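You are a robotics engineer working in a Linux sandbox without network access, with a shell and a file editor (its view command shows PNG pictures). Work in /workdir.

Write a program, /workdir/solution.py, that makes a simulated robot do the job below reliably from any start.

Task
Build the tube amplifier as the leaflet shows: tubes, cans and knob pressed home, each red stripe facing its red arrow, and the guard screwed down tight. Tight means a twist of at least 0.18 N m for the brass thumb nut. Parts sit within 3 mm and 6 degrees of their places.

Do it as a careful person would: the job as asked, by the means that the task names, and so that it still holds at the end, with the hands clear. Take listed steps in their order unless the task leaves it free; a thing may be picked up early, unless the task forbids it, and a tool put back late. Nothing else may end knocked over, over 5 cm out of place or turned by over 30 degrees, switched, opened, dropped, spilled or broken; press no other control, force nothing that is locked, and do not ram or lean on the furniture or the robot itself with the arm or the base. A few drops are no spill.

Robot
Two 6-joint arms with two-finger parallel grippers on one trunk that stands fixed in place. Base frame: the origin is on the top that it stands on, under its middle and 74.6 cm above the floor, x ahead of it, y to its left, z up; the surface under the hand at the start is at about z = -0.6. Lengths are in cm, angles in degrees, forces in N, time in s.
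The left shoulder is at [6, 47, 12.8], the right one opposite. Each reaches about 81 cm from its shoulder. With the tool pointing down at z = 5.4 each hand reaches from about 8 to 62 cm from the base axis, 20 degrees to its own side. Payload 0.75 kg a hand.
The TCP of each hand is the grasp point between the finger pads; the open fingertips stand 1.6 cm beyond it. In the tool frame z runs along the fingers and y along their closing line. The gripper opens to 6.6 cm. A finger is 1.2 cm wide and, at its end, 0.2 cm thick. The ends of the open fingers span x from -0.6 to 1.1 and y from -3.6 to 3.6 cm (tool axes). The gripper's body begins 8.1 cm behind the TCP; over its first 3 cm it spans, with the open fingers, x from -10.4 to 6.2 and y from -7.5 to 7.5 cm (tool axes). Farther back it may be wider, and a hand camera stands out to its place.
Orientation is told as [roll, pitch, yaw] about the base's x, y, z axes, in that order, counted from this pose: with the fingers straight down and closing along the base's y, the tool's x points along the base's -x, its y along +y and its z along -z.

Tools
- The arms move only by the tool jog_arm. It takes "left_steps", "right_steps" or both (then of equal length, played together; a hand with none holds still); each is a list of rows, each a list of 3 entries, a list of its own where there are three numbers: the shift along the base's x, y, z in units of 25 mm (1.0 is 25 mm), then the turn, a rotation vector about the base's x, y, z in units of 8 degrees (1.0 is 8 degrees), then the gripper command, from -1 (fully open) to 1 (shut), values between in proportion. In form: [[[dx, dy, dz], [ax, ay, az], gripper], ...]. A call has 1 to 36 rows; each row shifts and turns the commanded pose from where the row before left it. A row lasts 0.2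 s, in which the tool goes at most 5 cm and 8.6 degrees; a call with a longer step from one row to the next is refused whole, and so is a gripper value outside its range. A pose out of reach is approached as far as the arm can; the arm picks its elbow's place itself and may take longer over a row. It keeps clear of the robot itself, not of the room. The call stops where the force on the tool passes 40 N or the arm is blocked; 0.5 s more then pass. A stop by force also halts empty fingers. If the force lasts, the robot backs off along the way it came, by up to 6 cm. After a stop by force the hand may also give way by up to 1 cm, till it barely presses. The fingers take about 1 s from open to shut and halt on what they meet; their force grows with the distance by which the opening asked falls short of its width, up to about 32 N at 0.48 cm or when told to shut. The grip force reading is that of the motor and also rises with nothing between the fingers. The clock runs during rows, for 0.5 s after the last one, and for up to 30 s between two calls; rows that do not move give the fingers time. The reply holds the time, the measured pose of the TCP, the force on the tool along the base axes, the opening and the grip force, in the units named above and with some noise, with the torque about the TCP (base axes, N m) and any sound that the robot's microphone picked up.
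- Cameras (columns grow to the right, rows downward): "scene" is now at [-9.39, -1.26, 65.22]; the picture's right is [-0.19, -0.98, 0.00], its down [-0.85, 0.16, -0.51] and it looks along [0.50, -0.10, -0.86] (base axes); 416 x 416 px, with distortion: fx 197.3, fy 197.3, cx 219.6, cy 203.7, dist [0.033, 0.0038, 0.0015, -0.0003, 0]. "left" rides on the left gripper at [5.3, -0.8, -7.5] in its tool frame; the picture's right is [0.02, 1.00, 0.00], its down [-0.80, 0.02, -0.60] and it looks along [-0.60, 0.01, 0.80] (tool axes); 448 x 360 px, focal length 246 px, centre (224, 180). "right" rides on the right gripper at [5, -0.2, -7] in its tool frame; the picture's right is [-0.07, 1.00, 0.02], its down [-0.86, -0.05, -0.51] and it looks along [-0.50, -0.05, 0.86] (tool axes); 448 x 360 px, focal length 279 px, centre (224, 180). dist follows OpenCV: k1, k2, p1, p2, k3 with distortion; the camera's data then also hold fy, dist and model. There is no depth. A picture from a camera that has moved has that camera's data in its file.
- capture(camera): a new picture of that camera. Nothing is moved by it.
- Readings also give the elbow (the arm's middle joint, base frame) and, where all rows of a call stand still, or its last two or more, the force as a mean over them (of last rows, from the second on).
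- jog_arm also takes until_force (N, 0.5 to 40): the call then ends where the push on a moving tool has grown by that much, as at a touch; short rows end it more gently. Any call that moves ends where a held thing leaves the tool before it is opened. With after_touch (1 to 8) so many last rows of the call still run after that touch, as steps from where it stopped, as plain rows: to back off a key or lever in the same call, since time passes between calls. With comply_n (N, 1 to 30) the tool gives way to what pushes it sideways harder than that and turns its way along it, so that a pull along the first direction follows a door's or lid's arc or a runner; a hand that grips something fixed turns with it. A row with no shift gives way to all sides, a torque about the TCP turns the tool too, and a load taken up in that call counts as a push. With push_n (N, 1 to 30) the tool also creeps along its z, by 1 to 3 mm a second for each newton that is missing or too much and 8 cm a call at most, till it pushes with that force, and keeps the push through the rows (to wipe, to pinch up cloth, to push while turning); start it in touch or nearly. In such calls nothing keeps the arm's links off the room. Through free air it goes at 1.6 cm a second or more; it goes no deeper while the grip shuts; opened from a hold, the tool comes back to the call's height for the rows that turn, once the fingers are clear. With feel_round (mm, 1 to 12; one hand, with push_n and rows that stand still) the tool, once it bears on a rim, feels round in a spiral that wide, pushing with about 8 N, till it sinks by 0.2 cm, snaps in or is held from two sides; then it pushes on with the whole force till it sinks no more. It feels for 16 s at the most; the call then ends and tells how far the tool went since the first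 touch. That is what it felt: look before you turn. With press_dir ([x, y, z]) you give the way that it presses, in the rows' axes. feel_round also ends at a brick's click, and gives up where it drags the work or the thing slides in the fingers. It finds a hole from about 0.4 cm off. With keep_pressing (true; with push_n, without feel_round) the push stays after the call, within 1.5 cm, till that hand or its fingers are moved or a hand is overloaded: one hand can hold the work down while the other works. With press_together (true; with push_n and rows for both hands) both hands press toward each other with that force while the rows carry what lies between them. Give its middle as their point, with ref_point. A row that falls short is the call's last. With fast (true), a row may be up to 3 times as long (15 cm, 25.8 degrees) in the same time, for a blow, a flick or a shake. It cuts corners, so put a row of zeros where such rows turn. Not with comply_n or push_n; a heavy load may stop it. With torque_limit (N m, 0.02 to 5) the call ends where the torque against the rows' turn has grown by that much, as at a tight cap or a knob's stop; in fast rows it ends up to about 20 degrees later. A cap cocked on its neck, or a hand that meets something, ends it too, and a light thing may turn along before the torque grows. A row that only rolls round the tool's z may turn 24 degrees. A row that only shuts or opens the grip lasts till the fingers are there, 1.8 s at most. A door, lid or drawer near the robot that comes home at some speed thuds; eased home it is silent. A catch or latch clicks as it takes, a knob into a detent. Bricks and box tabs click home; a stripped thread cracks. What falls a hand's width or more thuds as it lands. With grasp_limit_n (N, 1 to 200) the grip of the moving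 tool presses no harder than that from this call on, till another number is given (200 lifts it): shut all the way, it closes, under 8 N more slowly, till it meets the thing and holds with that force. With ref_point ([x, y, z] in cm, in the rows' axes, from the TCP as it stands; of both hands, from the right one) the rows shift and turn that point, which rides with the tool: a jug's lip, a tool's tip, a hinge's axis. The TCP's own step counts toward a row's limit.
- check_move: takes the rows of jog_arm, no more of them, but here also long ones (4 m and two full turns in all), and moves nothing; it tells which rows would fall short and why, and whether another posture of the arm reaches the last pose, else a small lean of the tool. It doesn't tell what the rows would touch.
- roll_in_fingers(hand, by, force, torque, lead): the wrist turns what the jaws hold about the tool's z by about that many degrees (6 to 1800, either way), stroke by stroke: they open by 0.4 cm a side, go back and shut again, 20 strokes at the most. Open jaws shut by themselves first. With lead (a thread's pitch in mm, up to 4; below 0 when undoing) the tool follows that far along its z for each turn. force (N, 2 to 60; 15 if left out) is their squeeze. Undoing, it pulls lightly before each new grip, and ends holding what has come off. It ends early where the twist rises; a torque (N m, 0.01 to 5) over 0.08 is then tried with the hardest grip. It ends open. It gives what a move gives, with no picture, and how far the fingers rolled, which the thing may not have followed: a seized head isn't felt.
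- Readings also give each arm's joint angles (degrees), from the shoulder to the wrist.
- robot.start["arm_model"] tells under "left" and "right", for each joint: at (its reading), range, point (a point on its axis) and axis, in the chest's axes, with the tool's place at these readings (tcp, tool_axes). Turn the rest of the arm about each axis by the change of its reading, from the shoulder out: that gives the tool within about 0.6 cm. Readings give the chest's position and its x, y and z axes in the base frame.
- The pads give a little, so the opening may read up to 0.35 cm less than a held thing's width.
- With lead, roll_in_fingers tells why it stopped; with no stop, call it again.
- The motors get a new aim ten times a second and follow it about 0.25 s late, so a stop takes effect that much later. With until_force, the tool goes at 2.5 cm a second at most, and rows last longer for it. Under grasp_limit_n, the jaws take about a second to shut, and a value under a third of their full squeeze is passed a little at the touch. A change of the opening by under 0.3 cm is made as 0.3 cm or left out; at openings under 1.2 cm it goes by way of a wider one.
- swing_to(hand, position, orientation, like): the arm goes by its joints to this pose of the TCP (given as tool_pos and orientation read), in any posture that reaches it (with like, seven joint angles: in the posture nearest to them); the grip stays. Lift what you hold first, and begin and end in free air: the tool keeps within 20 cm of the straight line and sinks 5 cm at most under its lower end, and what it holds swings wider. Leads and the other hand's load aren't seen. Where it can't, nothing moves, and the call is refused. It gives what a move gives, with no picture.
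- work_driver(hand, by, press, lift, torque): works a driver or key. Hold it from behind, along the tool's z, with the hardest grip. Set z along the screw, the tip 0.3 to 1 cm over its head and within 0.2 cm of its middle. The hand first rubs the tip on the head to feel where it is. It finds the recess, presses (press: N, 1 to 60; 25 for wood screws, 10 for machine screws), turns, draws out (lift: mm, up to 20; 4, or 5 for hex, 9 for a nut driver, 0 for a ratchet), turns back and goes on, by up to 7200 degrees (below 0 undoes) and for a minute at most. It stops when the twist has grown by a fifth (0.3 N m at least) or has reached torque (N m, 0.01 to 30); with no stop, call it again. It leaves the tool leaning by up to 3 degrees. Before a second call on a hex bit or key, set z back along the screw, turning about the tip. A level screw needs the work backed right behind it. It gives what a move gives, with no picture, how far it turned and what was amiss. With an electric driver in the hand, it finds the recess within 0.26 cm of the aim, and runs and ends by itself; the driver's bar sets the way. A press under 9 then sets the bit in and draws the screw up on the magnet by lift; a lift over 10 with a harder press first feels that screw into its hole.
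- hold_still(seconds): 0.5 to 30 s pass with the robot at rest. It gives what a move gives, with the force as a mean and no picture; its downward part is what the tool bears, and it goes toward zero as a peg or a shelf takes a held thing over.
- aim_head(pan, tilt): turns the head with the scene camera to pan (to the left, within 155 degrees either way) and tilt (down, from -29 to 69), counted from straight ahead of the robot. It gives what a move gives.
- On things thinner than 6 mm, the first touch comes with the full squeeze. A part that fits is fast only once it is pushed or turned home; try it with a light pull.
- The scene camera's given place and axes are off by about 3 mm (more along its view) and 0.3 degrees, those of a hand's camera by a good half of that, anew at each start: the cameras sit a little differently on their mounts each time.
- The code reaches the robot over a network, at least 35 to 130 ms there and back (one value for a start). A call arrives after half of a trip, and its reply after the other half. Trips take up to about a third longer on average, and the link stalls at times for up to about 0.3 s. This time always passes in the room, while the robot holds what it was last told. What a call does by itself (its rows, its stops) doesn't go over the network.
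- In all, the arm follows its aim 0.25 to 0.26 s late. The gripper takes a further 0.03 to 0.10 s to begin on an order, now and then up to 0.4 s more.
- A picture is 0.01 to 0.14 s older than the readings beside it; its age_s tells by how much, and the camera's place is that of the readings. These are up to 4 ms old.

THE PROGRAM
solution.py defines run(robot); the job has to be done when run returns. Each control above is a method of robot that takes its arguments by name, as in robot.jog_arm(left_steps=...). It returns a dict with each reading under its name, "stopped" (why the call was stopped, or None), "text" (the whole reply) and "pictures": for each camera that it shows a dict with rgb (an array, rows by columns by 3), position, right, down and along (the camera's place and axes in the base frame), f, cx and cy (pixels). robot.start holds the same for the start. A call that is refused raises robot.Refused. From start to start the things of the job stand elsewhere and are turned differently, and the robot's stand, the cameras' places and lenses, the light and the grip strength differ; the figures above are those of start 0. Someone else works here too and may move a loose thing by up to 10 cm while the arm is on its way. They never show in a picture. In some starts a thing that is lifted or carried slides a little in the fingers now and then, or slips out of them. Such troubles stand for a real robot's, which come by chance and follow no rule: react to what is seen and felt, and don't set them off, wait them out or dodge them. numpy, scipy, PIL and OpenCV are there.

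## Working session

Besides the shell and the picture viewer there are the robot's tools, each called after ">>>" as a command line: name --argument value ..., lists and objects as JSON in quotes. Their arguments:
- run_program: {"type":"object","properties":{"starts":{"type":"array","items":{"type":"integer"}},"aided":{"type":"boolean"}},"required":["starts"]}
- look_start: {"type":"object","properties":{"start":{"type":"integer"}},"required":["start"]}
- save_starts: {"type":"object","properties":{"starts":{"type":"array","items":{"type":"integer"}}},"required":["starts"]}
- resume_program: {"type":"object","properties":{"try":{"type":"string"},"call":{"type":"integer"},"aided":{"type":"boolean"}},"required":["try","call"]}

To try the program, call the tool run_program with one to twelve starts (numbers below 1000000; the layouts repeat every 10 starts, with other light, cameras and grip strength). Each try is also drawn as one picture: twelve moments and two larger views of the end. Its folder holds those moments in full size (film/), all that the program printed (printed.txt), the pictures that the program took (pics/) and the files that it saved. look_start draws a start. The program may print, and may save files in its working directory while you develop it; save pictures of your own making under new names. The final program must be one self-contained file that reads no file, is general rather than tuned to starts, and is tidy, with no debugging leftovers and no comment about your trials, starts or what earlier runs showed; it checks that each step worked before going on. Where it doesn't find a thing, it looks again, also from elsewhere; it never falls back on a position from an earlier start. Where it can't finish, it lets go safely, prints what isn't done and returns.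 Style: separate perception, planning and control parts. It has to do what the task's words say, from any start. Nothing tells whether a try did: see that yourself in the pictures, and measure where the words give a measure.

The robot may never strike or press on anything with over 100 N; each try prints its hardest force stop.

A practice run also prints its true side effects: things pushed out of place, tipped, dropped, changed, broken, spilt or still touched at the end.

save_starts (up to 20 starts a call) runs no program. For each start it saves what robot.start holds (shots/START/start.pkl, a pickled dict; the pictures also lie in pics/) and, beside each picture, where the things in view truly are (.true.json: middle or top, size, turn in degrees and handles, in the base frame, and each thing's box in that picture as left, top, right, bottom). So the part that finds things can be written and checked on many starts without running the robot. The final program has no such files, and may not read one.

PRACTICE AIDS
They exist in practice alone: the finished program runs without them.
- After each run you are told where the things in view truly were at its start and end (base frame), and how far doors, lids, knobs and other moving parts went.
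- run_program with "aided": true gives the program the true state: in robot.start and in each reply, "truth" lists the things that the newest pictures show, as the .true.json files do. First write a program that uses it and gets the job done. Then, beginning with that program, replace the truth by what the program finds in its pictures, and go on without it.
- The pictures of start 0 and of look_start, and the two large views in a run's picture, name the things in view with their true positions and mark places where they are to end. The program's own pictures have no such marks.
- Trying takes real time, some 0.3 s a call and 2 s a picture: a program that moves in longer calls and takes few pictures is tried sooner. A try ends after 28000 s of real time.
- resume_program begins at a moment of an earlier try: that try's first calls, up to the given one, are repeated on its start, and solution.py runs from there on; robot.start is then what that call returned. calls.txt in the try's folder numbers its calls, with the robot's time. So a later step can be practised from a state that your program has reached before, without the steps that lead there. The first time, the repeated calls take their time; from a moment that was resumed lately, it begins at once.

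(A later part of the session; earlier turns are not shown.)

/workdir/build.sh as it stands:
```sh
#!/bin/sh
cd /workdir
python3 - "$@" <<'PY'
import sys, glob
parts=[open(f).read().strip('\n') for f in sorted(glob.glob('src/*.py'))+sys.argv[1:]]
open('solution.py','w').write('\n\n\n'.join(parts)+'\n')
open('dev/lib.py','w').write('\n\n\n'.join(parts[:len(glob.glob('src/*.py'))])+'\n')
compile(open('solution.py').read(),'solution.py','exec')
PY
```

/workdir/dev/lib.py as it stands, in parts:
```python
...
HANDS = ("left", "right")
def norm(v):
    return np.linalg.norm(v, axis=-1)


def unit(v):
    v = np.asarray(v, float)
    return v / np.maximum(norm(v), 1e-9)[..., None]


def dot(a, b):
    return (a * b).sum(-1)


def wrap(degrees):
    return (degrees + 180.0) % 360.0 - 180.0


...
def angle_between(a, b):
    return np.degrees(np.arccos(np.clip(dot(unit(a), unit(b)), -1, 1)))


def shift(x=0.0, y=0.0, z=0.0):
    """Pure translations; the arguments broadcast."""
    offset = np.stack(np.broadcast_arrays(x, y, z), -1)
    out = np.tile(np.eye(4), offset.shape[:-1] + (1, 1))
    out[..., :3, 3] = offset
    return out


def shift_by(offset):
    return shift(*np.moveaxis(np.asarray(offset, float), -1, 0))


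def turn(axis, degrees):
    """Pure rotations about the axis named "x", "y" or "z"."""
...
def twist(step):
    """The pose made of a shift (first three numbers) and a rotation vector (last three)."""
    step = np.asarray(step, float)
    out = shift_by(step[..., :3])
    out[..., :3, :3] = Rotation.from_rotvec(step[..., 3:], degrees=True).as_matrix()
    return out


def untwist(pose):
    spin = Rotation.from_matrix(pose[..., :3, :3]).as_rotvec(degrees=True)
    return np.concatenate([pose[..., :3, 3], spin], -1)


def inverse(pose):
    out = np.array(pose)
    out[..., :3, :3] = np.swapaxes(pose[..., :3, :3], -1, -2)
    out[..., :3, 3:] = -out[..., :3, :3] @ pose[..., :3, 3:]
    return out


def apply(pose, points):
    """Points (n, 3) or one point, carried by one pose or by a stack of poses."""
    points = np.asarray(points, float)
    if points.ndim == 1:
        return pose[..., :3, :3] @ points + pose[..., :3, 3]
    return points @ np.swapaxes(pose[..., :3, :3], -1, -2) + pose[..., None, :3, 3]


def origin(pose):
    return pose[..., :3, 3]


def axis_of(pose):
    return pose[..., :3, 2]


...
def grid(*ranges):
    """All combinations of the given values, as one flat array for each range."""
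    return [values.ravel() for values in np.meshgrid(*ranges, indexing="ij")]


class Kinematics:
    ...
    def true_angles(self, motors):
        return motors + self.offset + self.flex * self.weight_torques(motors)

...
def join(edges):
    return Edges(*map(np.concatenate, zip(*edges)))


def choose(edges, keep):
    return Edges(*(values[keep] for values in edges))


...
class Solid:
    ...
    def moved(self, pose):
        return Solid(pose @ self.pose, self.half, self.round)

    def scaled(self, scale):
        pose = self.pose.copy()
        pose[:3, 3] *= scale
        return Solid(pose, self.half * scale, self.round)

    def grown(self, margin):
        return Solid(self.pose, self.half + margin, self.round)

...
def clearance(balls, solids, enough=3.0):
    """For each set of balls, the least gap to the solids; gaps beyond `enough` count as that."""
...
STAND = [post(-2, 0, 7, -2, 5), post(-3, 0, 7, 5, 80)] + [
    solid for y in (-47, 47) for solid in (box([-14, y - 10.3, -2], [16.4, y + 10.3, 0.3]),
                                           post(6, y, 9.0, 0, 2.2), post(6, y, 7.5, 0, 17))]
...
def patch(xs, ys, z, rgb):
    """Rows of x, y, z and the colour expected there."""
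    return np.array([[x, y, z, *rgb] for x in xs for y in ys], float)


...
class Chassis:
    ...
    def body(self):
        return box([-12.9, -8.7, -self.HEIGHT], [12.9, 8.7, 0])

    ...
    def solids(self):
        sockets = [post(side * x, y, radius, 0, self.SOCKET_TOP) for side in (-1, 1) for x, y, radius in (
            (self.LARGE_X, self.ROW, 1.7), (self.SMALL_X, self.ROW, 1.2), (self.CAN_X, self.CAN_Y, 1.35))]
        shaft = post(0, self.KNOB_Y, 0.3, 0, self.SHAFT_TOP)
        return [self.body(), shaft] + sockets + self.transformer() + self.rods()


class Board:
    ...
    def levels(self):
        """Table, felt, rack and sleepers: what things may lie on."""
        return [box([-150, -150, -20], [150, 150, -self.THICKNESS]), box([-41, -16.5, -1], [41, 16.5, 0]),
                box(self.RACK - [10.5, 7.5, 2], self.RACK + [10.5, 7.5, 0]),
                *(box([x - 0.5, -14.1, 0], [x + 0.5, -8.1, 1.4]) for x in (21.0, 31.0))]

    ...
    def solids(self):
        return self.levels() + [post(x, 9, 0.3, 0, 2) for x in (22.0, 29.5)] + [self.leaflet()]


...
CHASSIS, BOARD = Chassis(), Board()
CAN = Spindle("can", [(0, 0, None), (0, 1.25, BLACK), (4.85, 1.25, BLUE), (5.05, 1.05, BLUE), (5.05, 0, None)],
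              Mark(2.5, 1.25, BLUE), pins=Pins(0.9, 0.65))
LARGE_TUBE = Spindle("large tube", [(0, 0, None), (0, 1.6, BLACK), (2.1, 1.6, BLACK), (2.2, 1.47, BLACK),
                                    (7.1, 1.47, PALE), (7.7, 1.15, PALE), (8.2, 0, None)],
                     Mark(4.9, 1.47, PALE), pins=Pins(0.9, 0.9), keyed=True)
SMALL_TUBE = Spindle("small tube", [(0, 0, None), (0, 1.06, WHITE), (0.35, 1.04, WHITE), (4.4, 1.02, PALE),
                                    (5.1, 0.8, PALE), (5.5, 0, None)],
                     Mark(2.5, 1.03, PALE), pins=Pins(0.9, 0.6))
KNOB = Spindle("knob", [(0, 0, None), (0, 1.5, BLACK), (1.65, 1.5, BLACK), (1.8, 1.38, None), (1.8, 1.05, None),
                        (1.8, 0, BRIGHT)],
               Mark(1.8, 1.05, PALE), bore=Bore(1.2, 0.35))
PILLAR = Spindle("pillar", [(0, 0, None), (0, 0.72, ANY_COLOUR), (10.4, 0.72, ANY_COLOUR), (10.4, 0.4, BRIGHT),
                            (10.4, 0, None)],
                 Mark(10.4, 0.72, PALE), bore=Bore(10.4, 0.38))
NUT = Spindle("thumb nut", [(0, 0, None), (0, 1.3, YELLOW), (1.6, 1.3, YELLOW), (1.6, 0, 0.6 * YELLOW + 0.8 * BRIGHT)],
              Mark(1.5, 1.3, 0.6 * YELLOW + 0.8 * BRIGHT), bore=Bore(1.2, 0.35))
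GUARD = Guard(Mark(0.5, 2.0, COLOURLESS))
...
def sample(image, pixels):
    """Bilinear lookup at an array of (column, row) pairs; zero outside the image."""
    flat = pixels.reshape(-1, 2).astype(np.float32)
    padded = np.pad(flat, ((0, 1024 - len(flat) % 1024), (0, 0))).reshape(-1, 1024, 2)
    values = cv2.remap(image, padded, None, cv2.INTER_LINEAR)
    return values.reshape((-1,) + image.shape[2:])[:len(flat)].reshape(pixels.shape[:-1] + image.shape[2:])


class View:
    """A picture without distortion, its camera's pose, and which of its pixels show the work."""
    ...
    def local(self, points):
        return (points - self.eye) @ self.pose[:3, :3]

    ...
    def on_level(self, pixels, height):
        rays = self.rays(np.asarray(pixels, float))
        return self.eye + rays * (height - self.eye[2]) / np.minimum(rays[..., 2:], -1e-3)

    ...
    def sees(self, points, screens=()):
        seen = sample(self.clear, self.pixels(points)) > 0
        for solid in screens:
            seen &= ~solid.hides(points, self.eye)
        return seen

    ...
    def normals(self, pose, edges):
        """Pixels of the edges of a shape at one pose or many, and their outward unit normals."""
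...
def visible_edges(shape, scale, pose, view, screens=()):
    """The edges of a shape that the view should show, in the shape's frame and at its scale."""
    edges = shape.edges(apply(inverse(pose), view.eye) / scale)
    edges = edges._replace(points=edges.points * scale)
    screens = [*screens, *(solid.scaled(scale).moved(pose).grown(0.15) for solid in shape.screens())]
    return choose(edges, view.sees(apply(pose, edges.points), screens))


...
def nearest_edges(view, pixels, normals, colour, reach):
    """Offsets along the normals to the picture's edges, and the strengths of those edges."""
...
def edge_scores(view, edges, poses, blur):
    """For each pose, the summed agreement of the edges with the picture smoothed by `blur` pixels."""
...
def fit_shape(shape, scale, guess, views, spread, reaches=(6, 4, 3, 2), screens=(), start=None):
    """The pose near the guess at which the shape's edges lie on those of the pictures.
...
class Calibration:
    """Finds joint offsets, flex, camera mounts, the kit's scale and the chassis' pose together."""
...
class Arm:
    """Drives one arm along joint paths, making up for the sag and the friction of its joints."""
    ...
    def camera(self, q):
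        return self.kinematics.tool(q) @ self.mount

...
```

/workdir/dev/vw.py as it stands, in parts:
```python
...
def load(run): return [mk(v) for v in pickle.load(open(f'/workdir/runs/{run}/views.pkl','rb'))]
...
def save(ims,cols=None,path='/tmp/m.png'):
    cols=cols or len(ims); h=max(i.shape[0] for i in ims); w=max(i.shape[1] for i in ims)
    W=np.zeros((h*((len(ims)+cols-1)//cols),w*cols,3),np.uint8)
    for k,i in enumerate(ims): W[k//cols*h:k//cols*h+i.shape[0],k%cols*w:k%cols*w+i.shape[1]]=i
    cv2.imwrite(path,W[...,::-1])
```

```bash
cd /workdir; cat > src/26_world.py <<'E'
# ======================================================================================
# Models: what is known of the work
# ======================================================================================

@dataclass(eq=False)
class Part:
    kind: object
    pose: np.ndarray
    seated: bool = False


@dataclass
class World:
    scale: float
    chassis: np.ndarray
    board: np.ndarray
    parts: list = field(default_factory=list)

    def placed(self, solids, pose):
        return [solid.scaled(self.scale).moved(pose) for solid in solids]

    def shape_of(self, part):
        return self.placed(part.kind.solids(), part.pose)

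    def fixtures(self):
        return self.placed(BOARD.solids(), self.board) + self.placed(CHASSIS.solids(), self.chassis)

    def obstacles(self, *ignored):
        return (STAND + self.fixtures()
                + [solid for part in self.parts if part not in ignored for solid in self.shape_of(part)])

    def screens(self, *ignored):
        """What may hide a part from a camera."""
        return (self.placed([CHASSIS.body(), *CHASSIS.screens()], self.chassis)
                + self.placed(BOARD.screens(), self.board)
                + [solid for part in self.parts if part not in ignored for solid in self.shape_of(part)])

    def ground(self, points):
        """The height of the table, board or rack under each point."""
        heights = np.full(points.shape[:-1], -np.inf)
        for level in self.placed(BOARD.levels()[:3], self.board):
            inside = (np.abs((points - origin(level.pose)) @ level.pose[:3, :2]) < level.half[:2]).all(-1)
            heights = np.where(inside, origin(level.pose)[2] + level.half[2], heights)
        return heights
E
cat > src/32_finding.py <<'E'
# ======================================================================================
# Perception: finding the chassis, the board and the loose parts
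# ======================================================================================

def patch_scores(view, shape, scale, poses):
    """For each pose, the correlation of the shape's colour patches with the picture."""
    expected = shape.PATCHES[:, 3:].ravel()
    scores = []
    for first in range(0, len(poses), 2000):
        pixels = view.pixels(apply(poses[first:first + 2000], scale * shape.PATCHES[:, :3]))
        seen = sample(view.image, pixels)[..., :3].reshape(len(pixels), -1)
        scores.append(unit(seen - seen.mean(1, keepdims=True)) @ unit(expected - expected.mean()))
    return np.concatenate(scores)


def rough_poses(view, shape, scale, middle, reach, turn_step):
    """The likeliest level poses of a big shape within reach of a point, the best one first."""
    x, y, yaw = grid(*(np.arange(-r, r, 1.5) for r in reach), np.arange(0, 360, turn_step))
    poses = shift_by(middle) @ shift(x, y) @ turn("z", yaw)
    scores = patch_scores(view, shape, scale, poses)
    dx, dy, dyaw = grid(np.linspace(-1.5, 1.5, 7), np.linspace(-1.5, 1.5, 7), np.linspace(-1, 1, 7) * turn_step)
    found = []
    for _ in range(6):
        best = np.argmax(scores)
        near = poses[best] @ shift(dx, dy) @ turn("z", dyaw)
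        fine = patch_scores(view, shape, scale, near)
        found.append((fine.max(), near[np.argmax(fine)]))
        scores[(np.hypot(x - x[best], y - y[best]) < 4) & (np.abs(wrap(yaw - yaw[best])) < 2.5 * turn_step)] = -1
    return [pose for _, pose in sorted(found, key=lambda entry: -entry[0])]


def fit_board(world, views):
    screens = world.placed([CHASSIS.body(), *CHASSIS.screens()], world.chassis)
    dx, dy, yaw = grid(np.arange(-3, 3.1, 0.5), np.arange(-3, 3.1, 0.5), np.arange(-8, 8.1, 1.0))
    rack = shift_by(world.scale * BOARD.RACK)
    poses = world.board @ rack @ shift(dx, dy) @ turn("z", yaw) @ inverse(rack)
    scores = sum(edge_scores(view, visible_edges(BOARD, world.scale, world.board, view, screens), poses, 2.5)
                 for view in views if view.sees(apply(world.board @ rack, BOARD.PATCHES[:24, :3] - BOARD.RACK)).any())
    return fit_shape(BOARD, world.scale, poses[np.argmax(scores)], views, [2, 2, 0.3, 0.01, 0.01, 3],
                     (12, 9, 6, 4, 3), screens)


def blob_map(view, mark, scale, height):
    """How much each pixel stands out as the middle of a mark that lies at this height."""
    distance = norm(view.on_level([view.centre[0], 0.5 * view.centre[1]], height) - view.eye)
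    radius = np.clip(view.focal * mark.radius * scale / distance, 3, 40)
    tone = cv2.resize(view.image @ mark.colour.astype(np.float32), None, fx=3 / radius, fy=3 / radius,
                      interpolation=cv2.INTER_AREA)
    blobs = cv2.morphologyEx(cv2.GaussianBlur(tone, (0, 0), 1.2), cv2.MORPH_TOPHAT,
                             cv2.getStructuringElement(cv2.MORPH_ELLIPSE, (13, 13)))
    return cv2.resize(cv2.GaussianBlur(blobs, (0, 0), 1.5), view.clear.shape[::-1], interpolation=cv2.INTER_CUBIC)


def likely_spots(world, kind, attitude, views, spots, count):
    """Those of the spots on the ground over which the pictures best show a part's mark."""
    marks = spots + world.scale * apply(attitude, kind.mark.height * Z)
    total, weight = np.zeros(len(spots)), np.full(len(spots), 0.15)
    for view in views:
        seen = view.sees(marks)
        seen[seen] = view.sees(marks[seen], world.screens()[:2])
        nearness = (30 / norm(marks[seen] - view.eye)) ** 4
        blobs = blob_map(view, kind.mark, world.scale, np.median(marks[:, 2]))
        total[seen] += nearness * sample(blobs, view.pixels(marks[seen]))
        weight[seen] += nearness
    scores = total / weight
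    for _ in range(count):
        best = np.argmax(scores)
        if scores[best] <= 0:
            return
        yield spots[best]
        scores[norm(spots - spots[best]) < 1.5 + kind.mark.radius] = 0


def free_spots(world, middle, reach, ignored=()):
    """A close grid of the points on the ground round a middle that nothing known takes up."""
    x, y = grid(*(np.arange(-r, r, 0.4) for r in reach))
    spots = np.column_stack([x + middle[0], y + middle[1], np.zeros(len(x))])
    spots[:, 2] = world.ground(spots)
    taken = world.placed([CHASSIS.body()], world.chassis) + [solid.grown(-2.0) for solid in STAND if solid.round]
    for part in set(world.parts) - set(ignored):
        taken += world.shape_of(part)
    return spots[clearance(np.column_stack([spots + Z, np.full(len(x), 0.7)])[:, None], taken, 0.1) > 0]


def nearest_views(views, points, screens, count):
    """The views that show the points best."""
    merits = [view.sees(points, screens).mean() ** 2 / norm(view.eye - points[0]) for view in views]
    return [views[k] for k in np.argsort(merits)[::-1][:count] if merits[k] > 0.5 * max(merits)]


def search_pose(world, kind, attitudes, spot, views, screens):
    """Of the given attitudes near a spot on the ground, the pose that best fits the pictures."""
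    attitudes = attitudes.copy()
    attitudes[:, :3, 3] *= world.scale
    extent = np.abs(attitudes[0, :2, :3]) @ kind.solids()[0].half
    along, across = grid(*(np.linspace(-r, r, 2 * int(r / 0.3) + 1) for r in np.maximum(0.65 * extent, 0.9)))
    best, best_score = None, -np.inf
    for attitude in attitudes:
        poses = shift_by(spot) @ attitude @ inverse(attitudes[0]) @ shift(along, across) @ attitudes[0]
        total, count = np.zeros(len(poses)), 12
        for view in views:
            edges = choose(visible_edges(kind, world.scale, shift_by(spot) @ attitude, view, screens),
                           slice(None, None, 2))
            blur = round(view.focal * 0.18 / norm(view.eye - spot), 1)
            total += edge_scores(view, edges, poses, blur)
            count += len(edges.points)
        if total.max() / count > best_score:
            best, best_score = poses[np.argmax(total)], total.max() / count
    return best


def likeness(world, kind, pose, views, screens):
    """How well the pictures bear out a part at this pose, from about 0 to 1."""
    total, count = 0.0, 20
    for view in views:
        edges = visible_edges(kind, world.scale, pose, view, screens)
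        total += edge_scores(view, edges, pose[None], 0.8)[0]
        count += len(edges.points)
    return total / count


def candidates(world, kind, views, spots, count, ignored=()):
    """Poses at which a part of this kind may lie on the spots, each with its likeness."""
    screens = world.screens(*ignored)
    found = []
    for attitudes in kind.attitudes().values():
        for spot in likely_spots(world, kind, attitudes[0], views, spots, count):
            mark = spot + world.scale * apply(attitudes[0], kind.mark.height * Z)
            chosen = nearest_views(views, mark + kind.mark.radius * np.array([0 * X, X, -X, Y, -Y]), screens, 3)
            if chosen:
                pose = search_pose(world, kind, attitudes, spot, chosen, screens)
                pose = fit_shape(kind, world.scale, pose, chosen, [0.3, 0.3, 0.3, 3, 3, 3], (4, 3, 2), screens).pose
                found.append((likeness(world, kind, pose, chosen, screens), pose))
    return sorted(found, key=lambda entry: -entry[0])
E
./build.sh; cd dev; cat >> vw.py <<'E'
NAMES={'can':'capacitor can','large tube':'large vacuum tube','small tube':'small vacuum tube','knob':'volume knob','pillar':'guard pillar','thumb nut':'brass thumb nut','guard':'tube guard'}
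def balanced(V):
    s=V[-1].info['scale']; G={}
    for h in HANDS:
        t=[np.median(sample(v.image,v.pixels(apply(v.info['fit'],patch(np.linspace(-3,3,7),[4.5,5.2,6],6.3,())*s))),0)[:3] for v in V if v.info['tag']=='cal' and v.info['hand']==h]
        t=np.array(t); G[h]=np.median(t.mean(1,keepdims=True)/t,0)
    out=[]
    for v in V:
        w=View(dict(rgb=v.rgb,f=v.focal,cx=v.centre[0]+.5,cy=v.centre[1]+.5),v.pose,G.get(v.info.get('hand'),1.0)); w.clear=v.clear; w.info=v.info; out.append(w)
    return out
def draw(view,kind,scale,pose,screens=(),r=5,size=240,im=None):
    c=apply(pose,origin(kind.solids()[0].pose)*scale); px=view.pixels(c); k=size/2/(view.focal*r/view.local(c)[2])
    M=np.array([[k,0,size/2-k*px[0]],[0,k,size/2-k*px[1]]]); im=cv2.warpAffine(view.rgb,M,(size,size),flags=cv2.INTER_CUBIC)
    e=visible_edges(kind,scale,pose,view,screens)
    for p in view.pixels(apply(pose,e.points)): cv2.circle(im,tuple(((M@np.r_[p,1])*16).astype(int).tolist()),12,(255,0,255),-1,cv2.LINE_AA,4)
    return im
def label(im,t): cv2.putText(im,t,(2,12),0,.42,(255,255,0)); return im
E
cat > g8.py <<'E'
from vw import *
import time,sys
ims=[]
for run in sys.argv[1:]:
    V=balanced(load(run)); E=V[-1].info; s=E['s']; tr=V[0].info['truth']
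    t=time.time(); C=rough_poses(V[0],CHASSIS,.96,[40,0,5.3],(18,40),10)[0]; 
    B=rough_poses(V[0],BOARD,E['scale'],origin(E['chassis'])-4.8*E['scale']*Z,(15,15),4)[0]
    print('chassis',untwist(inverse(E['C'])@C),'board',untwist(inverse(E['B'])@B),time.time()-t)
    W=World(E['scale'],E['chassis'],B); S=[v for v in V if v.info['tag']=='survey']
    t=time.time(); f=fit_board(W,S); W.board=f.pose; print(untwist(inverse(E['B'])@f.pose),f.support,f.count,time.time()-t,'height',(E['chassis'][2,3]-f.pose[2,3])/W.scale)
    for kind,n in ((CAN,2),(LARGE_TUBE,2),(GUARD,1),(KNOB,1),(NUT,2),(SMALL_TUBE,2),(PILLAR,2)):
        t=time.time(); spots=free_spots(W,[34,0],(26,68))
        c=candidates(W,kind,S,spots,n+3); T=np.array([x['centre'] for x in tr if x['name']==NAMES[kind.name]])
        print(kind.name,'%.1fs'%(time.time()-t),' '.join('%.2f/%.1f/%d'%(l,norm(T-apply(p,origin(kind.solids()[0].pose)*s)).min(),angle_between(axis_of(p),Z)) for l,p in c[:7]))
        got=0
        for l,p in c:
            mid=apply(p,origin(kind.solids()[0].pose)*s)
            if any(W.shape_of(q)[0].distance(mid)<.5 for q in W.parts): continue
            v=nearest_views(S,mid[None],W.screens(),1)[0]; ims.append(label(draw(v,kind,W.scale,p,W.screens(),r=13 if kind is GUARD else 5.5,size=160),'%s %.2f'%(kind.name,l)))
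            W.parts.append(Part(kind,p)); got+=1
            if got==n: break
save(ims,12)
E
python3 g8.py 008_start3 008_start6
```

```text
chassis [-0.31  0.39  0.03  0.    0.   -1.33] board [-0.21 -0.08  0.2   0.    0.    0.  ] 0.2230360507965088
[ 0.25 -0.1  -0.31  0.   -0.   -0.22] 0.6434389140271494 1105 0.6360042095184326 height 5.319045838686031
can 1.1s 0.78/0.4/88 0.74/0.6/91 0.34/0.3/89 0.27/0.8/88 0.06/62.8/89 -0.03/61.7/178 -0.05/61.7/0
large tube 2.1s 0.43/1.9/85 0.19/15.0/175 0.15/26.3/178 0.13/25.0/88 0.13/34.2/91 0.10/25.1/178 0.03/32.6/177
guard 3.4s 0.26/36.5/2 0.26/50.8/1 0.23/38.6/0 0.07/39.4/0
knob 1.2s 0.67/0.2/1 0.35/40.1/0 0.16/0.3/179 0.12/38.4/90 0.07/27.4/90 0.06/45.8/0 0.06/1.7/89
thumb nut 1.5s 0.21/46.9/0 0.20/50.2/0 0.14/47.0/179 0.13/34.5/0 0.13/40.8/0 0.12/40.8/179 0.12/40.9/90
small tube 1.5s 0.35/34.2/5 0.34/19.1/93 0.32/34.5/179 0.32/0.5/91 0.28/17.9/89 0.27/19.0/0 0.25/35.0/89
pillar 2.3s 0.45/54.9/86 0.38/51.9/88 0.28/24.5/87 0.27/40.0/89 0.19/29.2/89 0.15/59.8/0 0.13/28.5/179
chassis [ 0.4   0.42 -0.3   0.    0.    0.33] board [ 0.1  -0.84 -0.07  0.    0.    0.33] 0.22501277923583984
[ 0.22  0.11 -0.48  0.   -0.    0.13] 0.5742049469964664 1132 0.761174201965332 height 5.231421919129168
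can 1.2s 0.62/0.8/91 0.51/0.8/86 0.14/96.8/89 0.10/1.3/3 0.09/11.7/89 0.08/97.1/178 0.07/96.8/89
large tube 1.8s 0.23/1.9/90 0.13/23.1/90 0.12/28.2/89 0.09/32.7/91 0.02/55.6/90 0.01/31.1/178 0.01/26.9/178
guard 4.7s 0.33/63.1/0 0.29/51.8/1 0.29/51.6/0 0.18/33.5/1
knob 1.1s 0.53/0.7/0 0.49/23.1/1 0.25/45.3/1 0.21/21.4/89 0.21/24.6/89 0.17/1.3/89 0.10/44.2/89
thumb nut 1.4s 0.66/0.3/0 0.59/0.3/0 0.23/21.2/1 0.21/21.7/92 0.20/38.1/0 0.19/37.9/90 0.17/38.5/178
small tube 1.6s 0.34/0.7/89 0.33/0.6/90 0.19/81.1/89 0.13/70.6/89 0.10/2.0/0 0.07/40.0/88 0.06/1.7/178
pillar 2.2s 0.65/0.6/0 0.30/39.5/91 0.22/34.2/91 0.21/30.1/92 0.15/7.5/89 0.13/3.6/178 0.12/22.5/0
```

View /tmp/m.png

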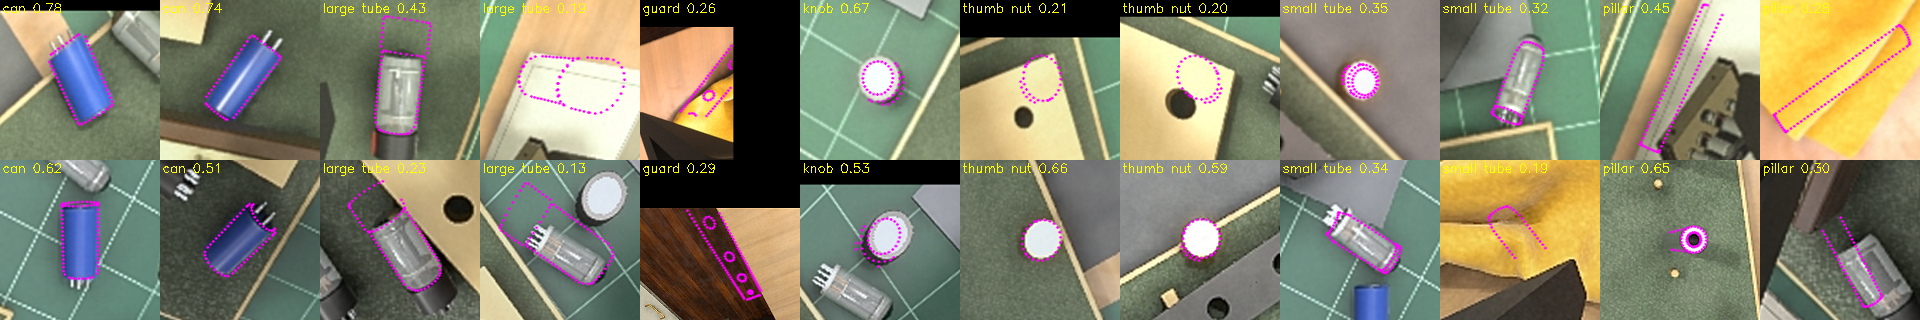

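```bash
cd /workdir/dev; cat > ba2.py <<'E'
from vw import *
import sys
from scipy.optimize import least_squares
run=sys.argv[1]; free=sys.argv[2].split(',') if len(sys.argv)>2 else []
V=balanced(load(run)); E=V[-1].info; s=E['s']; n=int(run.split('start')[1])
st=pickle.load(open(f'../shots/{n}/start.pkl','rb'))
class R: start=st
arms={h:Arm(R,h) for h in HANDS}
B0=rough_poses(V[0],BOARD,E['scale'],origin(E['chassis'])-5*E['scale']*Z,(15,15),4)[0]
W=World(E['scale'],E['chassis'],B0); W.board=fit_board(W,[v for v in V if v.info['tag']=='survey']).pose
obs=[]
for v in V:
    if v.info['tag'] not in('cal','survey','close'): continue
    for t,(sh,P,scr) in enumerate(((CHASSIS,W.chassis,[]),(BOARD,W.board,W.screens()[:3]))):
        if len(visible_edges(sh,W.scale,P,v,scr).points)<(100,25)[t]: continue
        c=shift_by(apply(inverse(P),v.eye))
        f=fit_shape(sh,W.scale,P,[v],[.5,.5,.5,.5,.5,.5],(8,6,4,3,2),scr)
        if f.support<.55: continue
        e=visible_edges(sh,W.scale,f.pose,v,scr); px,nn=v.normals(f.pose,e); off,stg=nearest_edges(v,px,nn,e.colour,2.5); ok=(stg>6)&(abs(off)<2)
        obs.append((v,t,e.points[ok]/W.scale,e.outward[ok],(px+nn*off[:,None])[ok],nn[ok]))
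print(len(obs),sum(len(o[2]) for o in obs))
spec=dict(arm=np.tile(Calibration.ARM_SPREAD,2),C=[1,1,2],B=[1,1,1,2],cs=[.05],h=[1.],felt=[.5,.5],rack=[.5,.5,.5,.3,.3],bias=[1.,1.],
  f=[.02,.02],pp=[3.]*4,k1=[.05,.05],sh=[.5]*6,tilt=[.5]*4,play=[.3]*12)
names=['arm','C','B','cs','h','felt','rack','bias']+free
sp=np.concatenate([spec[k] for k in names]); idx=np.cumsum([0]+[len(spec[k]) for k in names])
def un(x):
    d={k:np.zeros(len(v)) for k,v in spec.items()}; d.update({k:(x*sp)[a:b] for k,a,b in zip(names,idx,idx[1:])}); return d
M=np.array([o[0].info['motors'] for o in obs]); H=np.array([HANDS.index(o[0].info['hand']) for o in obs])
def res(x,split=False):
    d=un(x); cams=np.zeros((len(obs),4,4))
    for i,(arm,a) in enumerate(zip(arms.values(),d['arm'].reshape(2,-1))):
        arm.kinematics.offset,arm.kinematics.flex,m=np.split(Calibration.ARM_MEAN+a,3); arm.mount=arm.given_mount@twist(m)
        S=shift_by(arm.kinematics.shoulder)
        cams[H==i]=S@twist(np.r_[d['sh'][3*i:3*i+3],d['tilt'][2*i:2*i+2],0])@inverse(S)@arm.camera(arm.kinematics.true_angles(M[H==i]))
    B=E['B']@shift(*d['B'][:3])@turn('z',d['B'][3]); C=E['C']@shift(*d['C'][:2])@turn('z',d['C'][2]); C[2,3]=B[2,3]+(5+d['h'][0])*s
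    out=[]; ic=inverse(cams)
    for (v,t,p,o,px,nn),c,i in zip(obs,ic,H):
        if t==0: P=apply(c@C,p*s*(1+d['cs'][0]))
        else:
            r=(p[:,2:]>1); rim=r&(np.maximum(abs(p[:,:1]-BOARD.RACK[0])-10.4,abs(p[:,1:2]-BOARD.RACK[1])-7.4)>0)
            P=apply(c@B,(p+r*d['rack'][:3]+rim*o*np.r_[d['rack'][3:],0]+~r*o*np.r_[d['felt'],0])*s)
        u=P[:,:2]/P[:,2:]; u=u*(1+d['k1'][i]*dot(u,u)[:,None])*v.focal*(1+d['f'][i])+v.centre+d['pp'][2*i:2*i+2]
        out.append(dot(u-px,nn))
    if split: return out
    return np.concatenate([r/1.0 for r in out]+[x])
r=least_squares(res,np.zeros(len(sp)),max_nfev=8); r=least_squares(res,r.x,loss='soft_l1',f_scale=1,max_nfev=10)
d=un(r.x); sd=un(np.sqrt(np.diag(np.linalg.inv(r.jac.T@r.jac))))
np.set_printoptions(precision=3)
print('cost',r.cost,'rms',np.concatenate(res(r.x,True)).std())
for k in names:
    if k=='arm': print(d[k].reshape(2,-1).round(2))
    elif k!='bias': print(k,d[k],'+-',sd[k])
E
for r in 3 6; do python3 ba2.py 008_start$r > /tmp/a$r.txt & done; wait; cat /tmp/a3.txt /tmp/a6.txt; for r in 3 6; do python3 ba2.py 008_start$r f,pp,k1,sh,tilt > /tmp/a$r.txt & done; wait; cat /tmp/a3.txt /tmp/a6.txt
```

```text
64 9114
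cost 633.8940050274009 rms 0.42223381070783544
[[-0.49 -0.1  -0.09  2.15  0.43  0.91  0.   -0.01 -0.13 -0.33 -0.3   0.    0.12  0.22  0.24  0.   -0.06 -0.05]
 [-0.42 -0.43  1.27  0.7   0.52 -3.45 -0.   -0.02 -0.29 -0.33 -0.16  0.   -0.01 -0.02  0.04  0.03 -0.17 -0.11]]
C [ 0.267 -0.088 -0.578] +- [0.013 0.013 0.03 ]
B [ 0.238 -0.121  0.023 -0.566] +- [0.015 0.012 0.024 0.018]
cs [0.] +- [0.]
h [0.175] +- [0.014]
felt [-0.02  -0.008] +- [0.012 0.006]
rack [ 0.024 -0.21  -0.442  0.032  0.033] +- [0.012 0.009 0.016 0.009 0.008]
63 9504
cost 833.2323468002596 rms 0.5071104108229596
[[ 0.81  0.09  0.28 -1.24 -1.49  0.78 -0.   -0.06 -0.13 -0.01  0.01  0.   -0.05  0.2   0.29  0.03 -0.01 -0.01]
 [ 0.3   0.48  0.15 -2.41 -0.01 -1.24  0.   -0.05 -0.08 -0.31 -0.14  0.   -0.19 -0.17  0.32  0.01  0.27  0.13]]
C [ 0.257  0.184 -0.855] +- [0.019 0.015 0.037]
B [ 0.133  0.206 -0.325 -0.181] +- [0.02  0.015 0.025 0.019]
cs [0.002] +- [0.001]
h [0.221] +- [0.014]
felt [0.048 0.029] +- [0.016 0.008]
rack [-0.033 -0.209 -0.374  0.014  0.025] +- [0.014 0.01  0.014 0.008 0.008]
64 9114
cost 588.7941353459036 rms 0.40606951413317394
[[-0.51  0.15 -0.16  2.15  0.41  0.91 -0.   -0.03 -0.13 -0.21 -0.22  0.    0.11  0.22  0.27 -0.02 -0.05 -0.04]
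 [-0.33  0.14  0.22  0.71  0.52 -3.5   0.   -0.05 -0.09 -0.18 -0.23  0.    0.01 -0.12  0.2   0.02 -0.05 -0.05]]
C [ 0.112 -0.051 -0.528] +- [0.369 0.33  0.355]
B [ 0.109 -0.073 -0.088 -0.521] +- [0.362 0.33  0.338 0.355]
cs [0.001] +- [0.001]
h [0.205] +- [0.016]
felt [0.032 0.013] +- [0.016 0.007]
rack [-0.027 -0.216 -0.433  0.038  0.038] +- [0.015 0.009 0.018 0.009 0.008]
f [0. 0.] +- [0.001 0.002]
pp [ 0.016  0.31   0.715 -0.076] +- [0.118 0.19  0.337 0.359]
k1 [-0.    -0.001] +- [0.001 0.001]
sh [-0.011  0.194 -0.051  0.044 -0.131  0.073] +- [0.416 0.34  0.339 0.446 0.34  0.339]
tilt [-0.103 -0.093  0.161 -0.095] +- [0.029 0.045 0.099 0.071]
63 9504
cost 743.3303175094379 rms 0.49000964517132384
[[ 0.63 -0.39  0.39 -1.24 -1.45  0.76 -0.   -0.03 -0.12 -0.29 -0.27  0.   -0.04  0.22  0.25  0.07 -0.    0.  ]
 [ 0.44  0.52  0.73 -2.38  0.   -1.12  0.   -0.05 -0.19 -0.19 -0.15  0.   -0.1  -0.16  0.26  0.11  0.13  0.08]]
C [ 0.126  0.089 -0.701] +- [0.389 0.327 0.361]
B [ 0.103  0.095 -0.193 -0.034] +- [0.357 0.338 0.339 0.36 ]
cs [0.002] +- [0.001]
h [0.197] +- [0.015]
felt [0.053 0.023] +- [0.02  0.009]
rack [-0.041 -0.215 -0.406  0.014  0.022] +- [0.018 0.01  0.016 0.009 0.008]
f [-0.002 -0.001] +- [0.001 0.002]
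pp [ 0.055 -0.547 -0.109 -0.588] +- [0.119 0.172 0.261 0.373]
k1 [-0.     0.004] +- [0.001 0.002]
sh [-0.102 -0.075 -0.018  0.052  0.134  0.066] +- [0.425 0.33  0.339 0.447 0.331 0.34 ]
tilt [ 0.15   0.248 -0.019 -0.454] +- [0.029 0.047 0.103 0.089]
```

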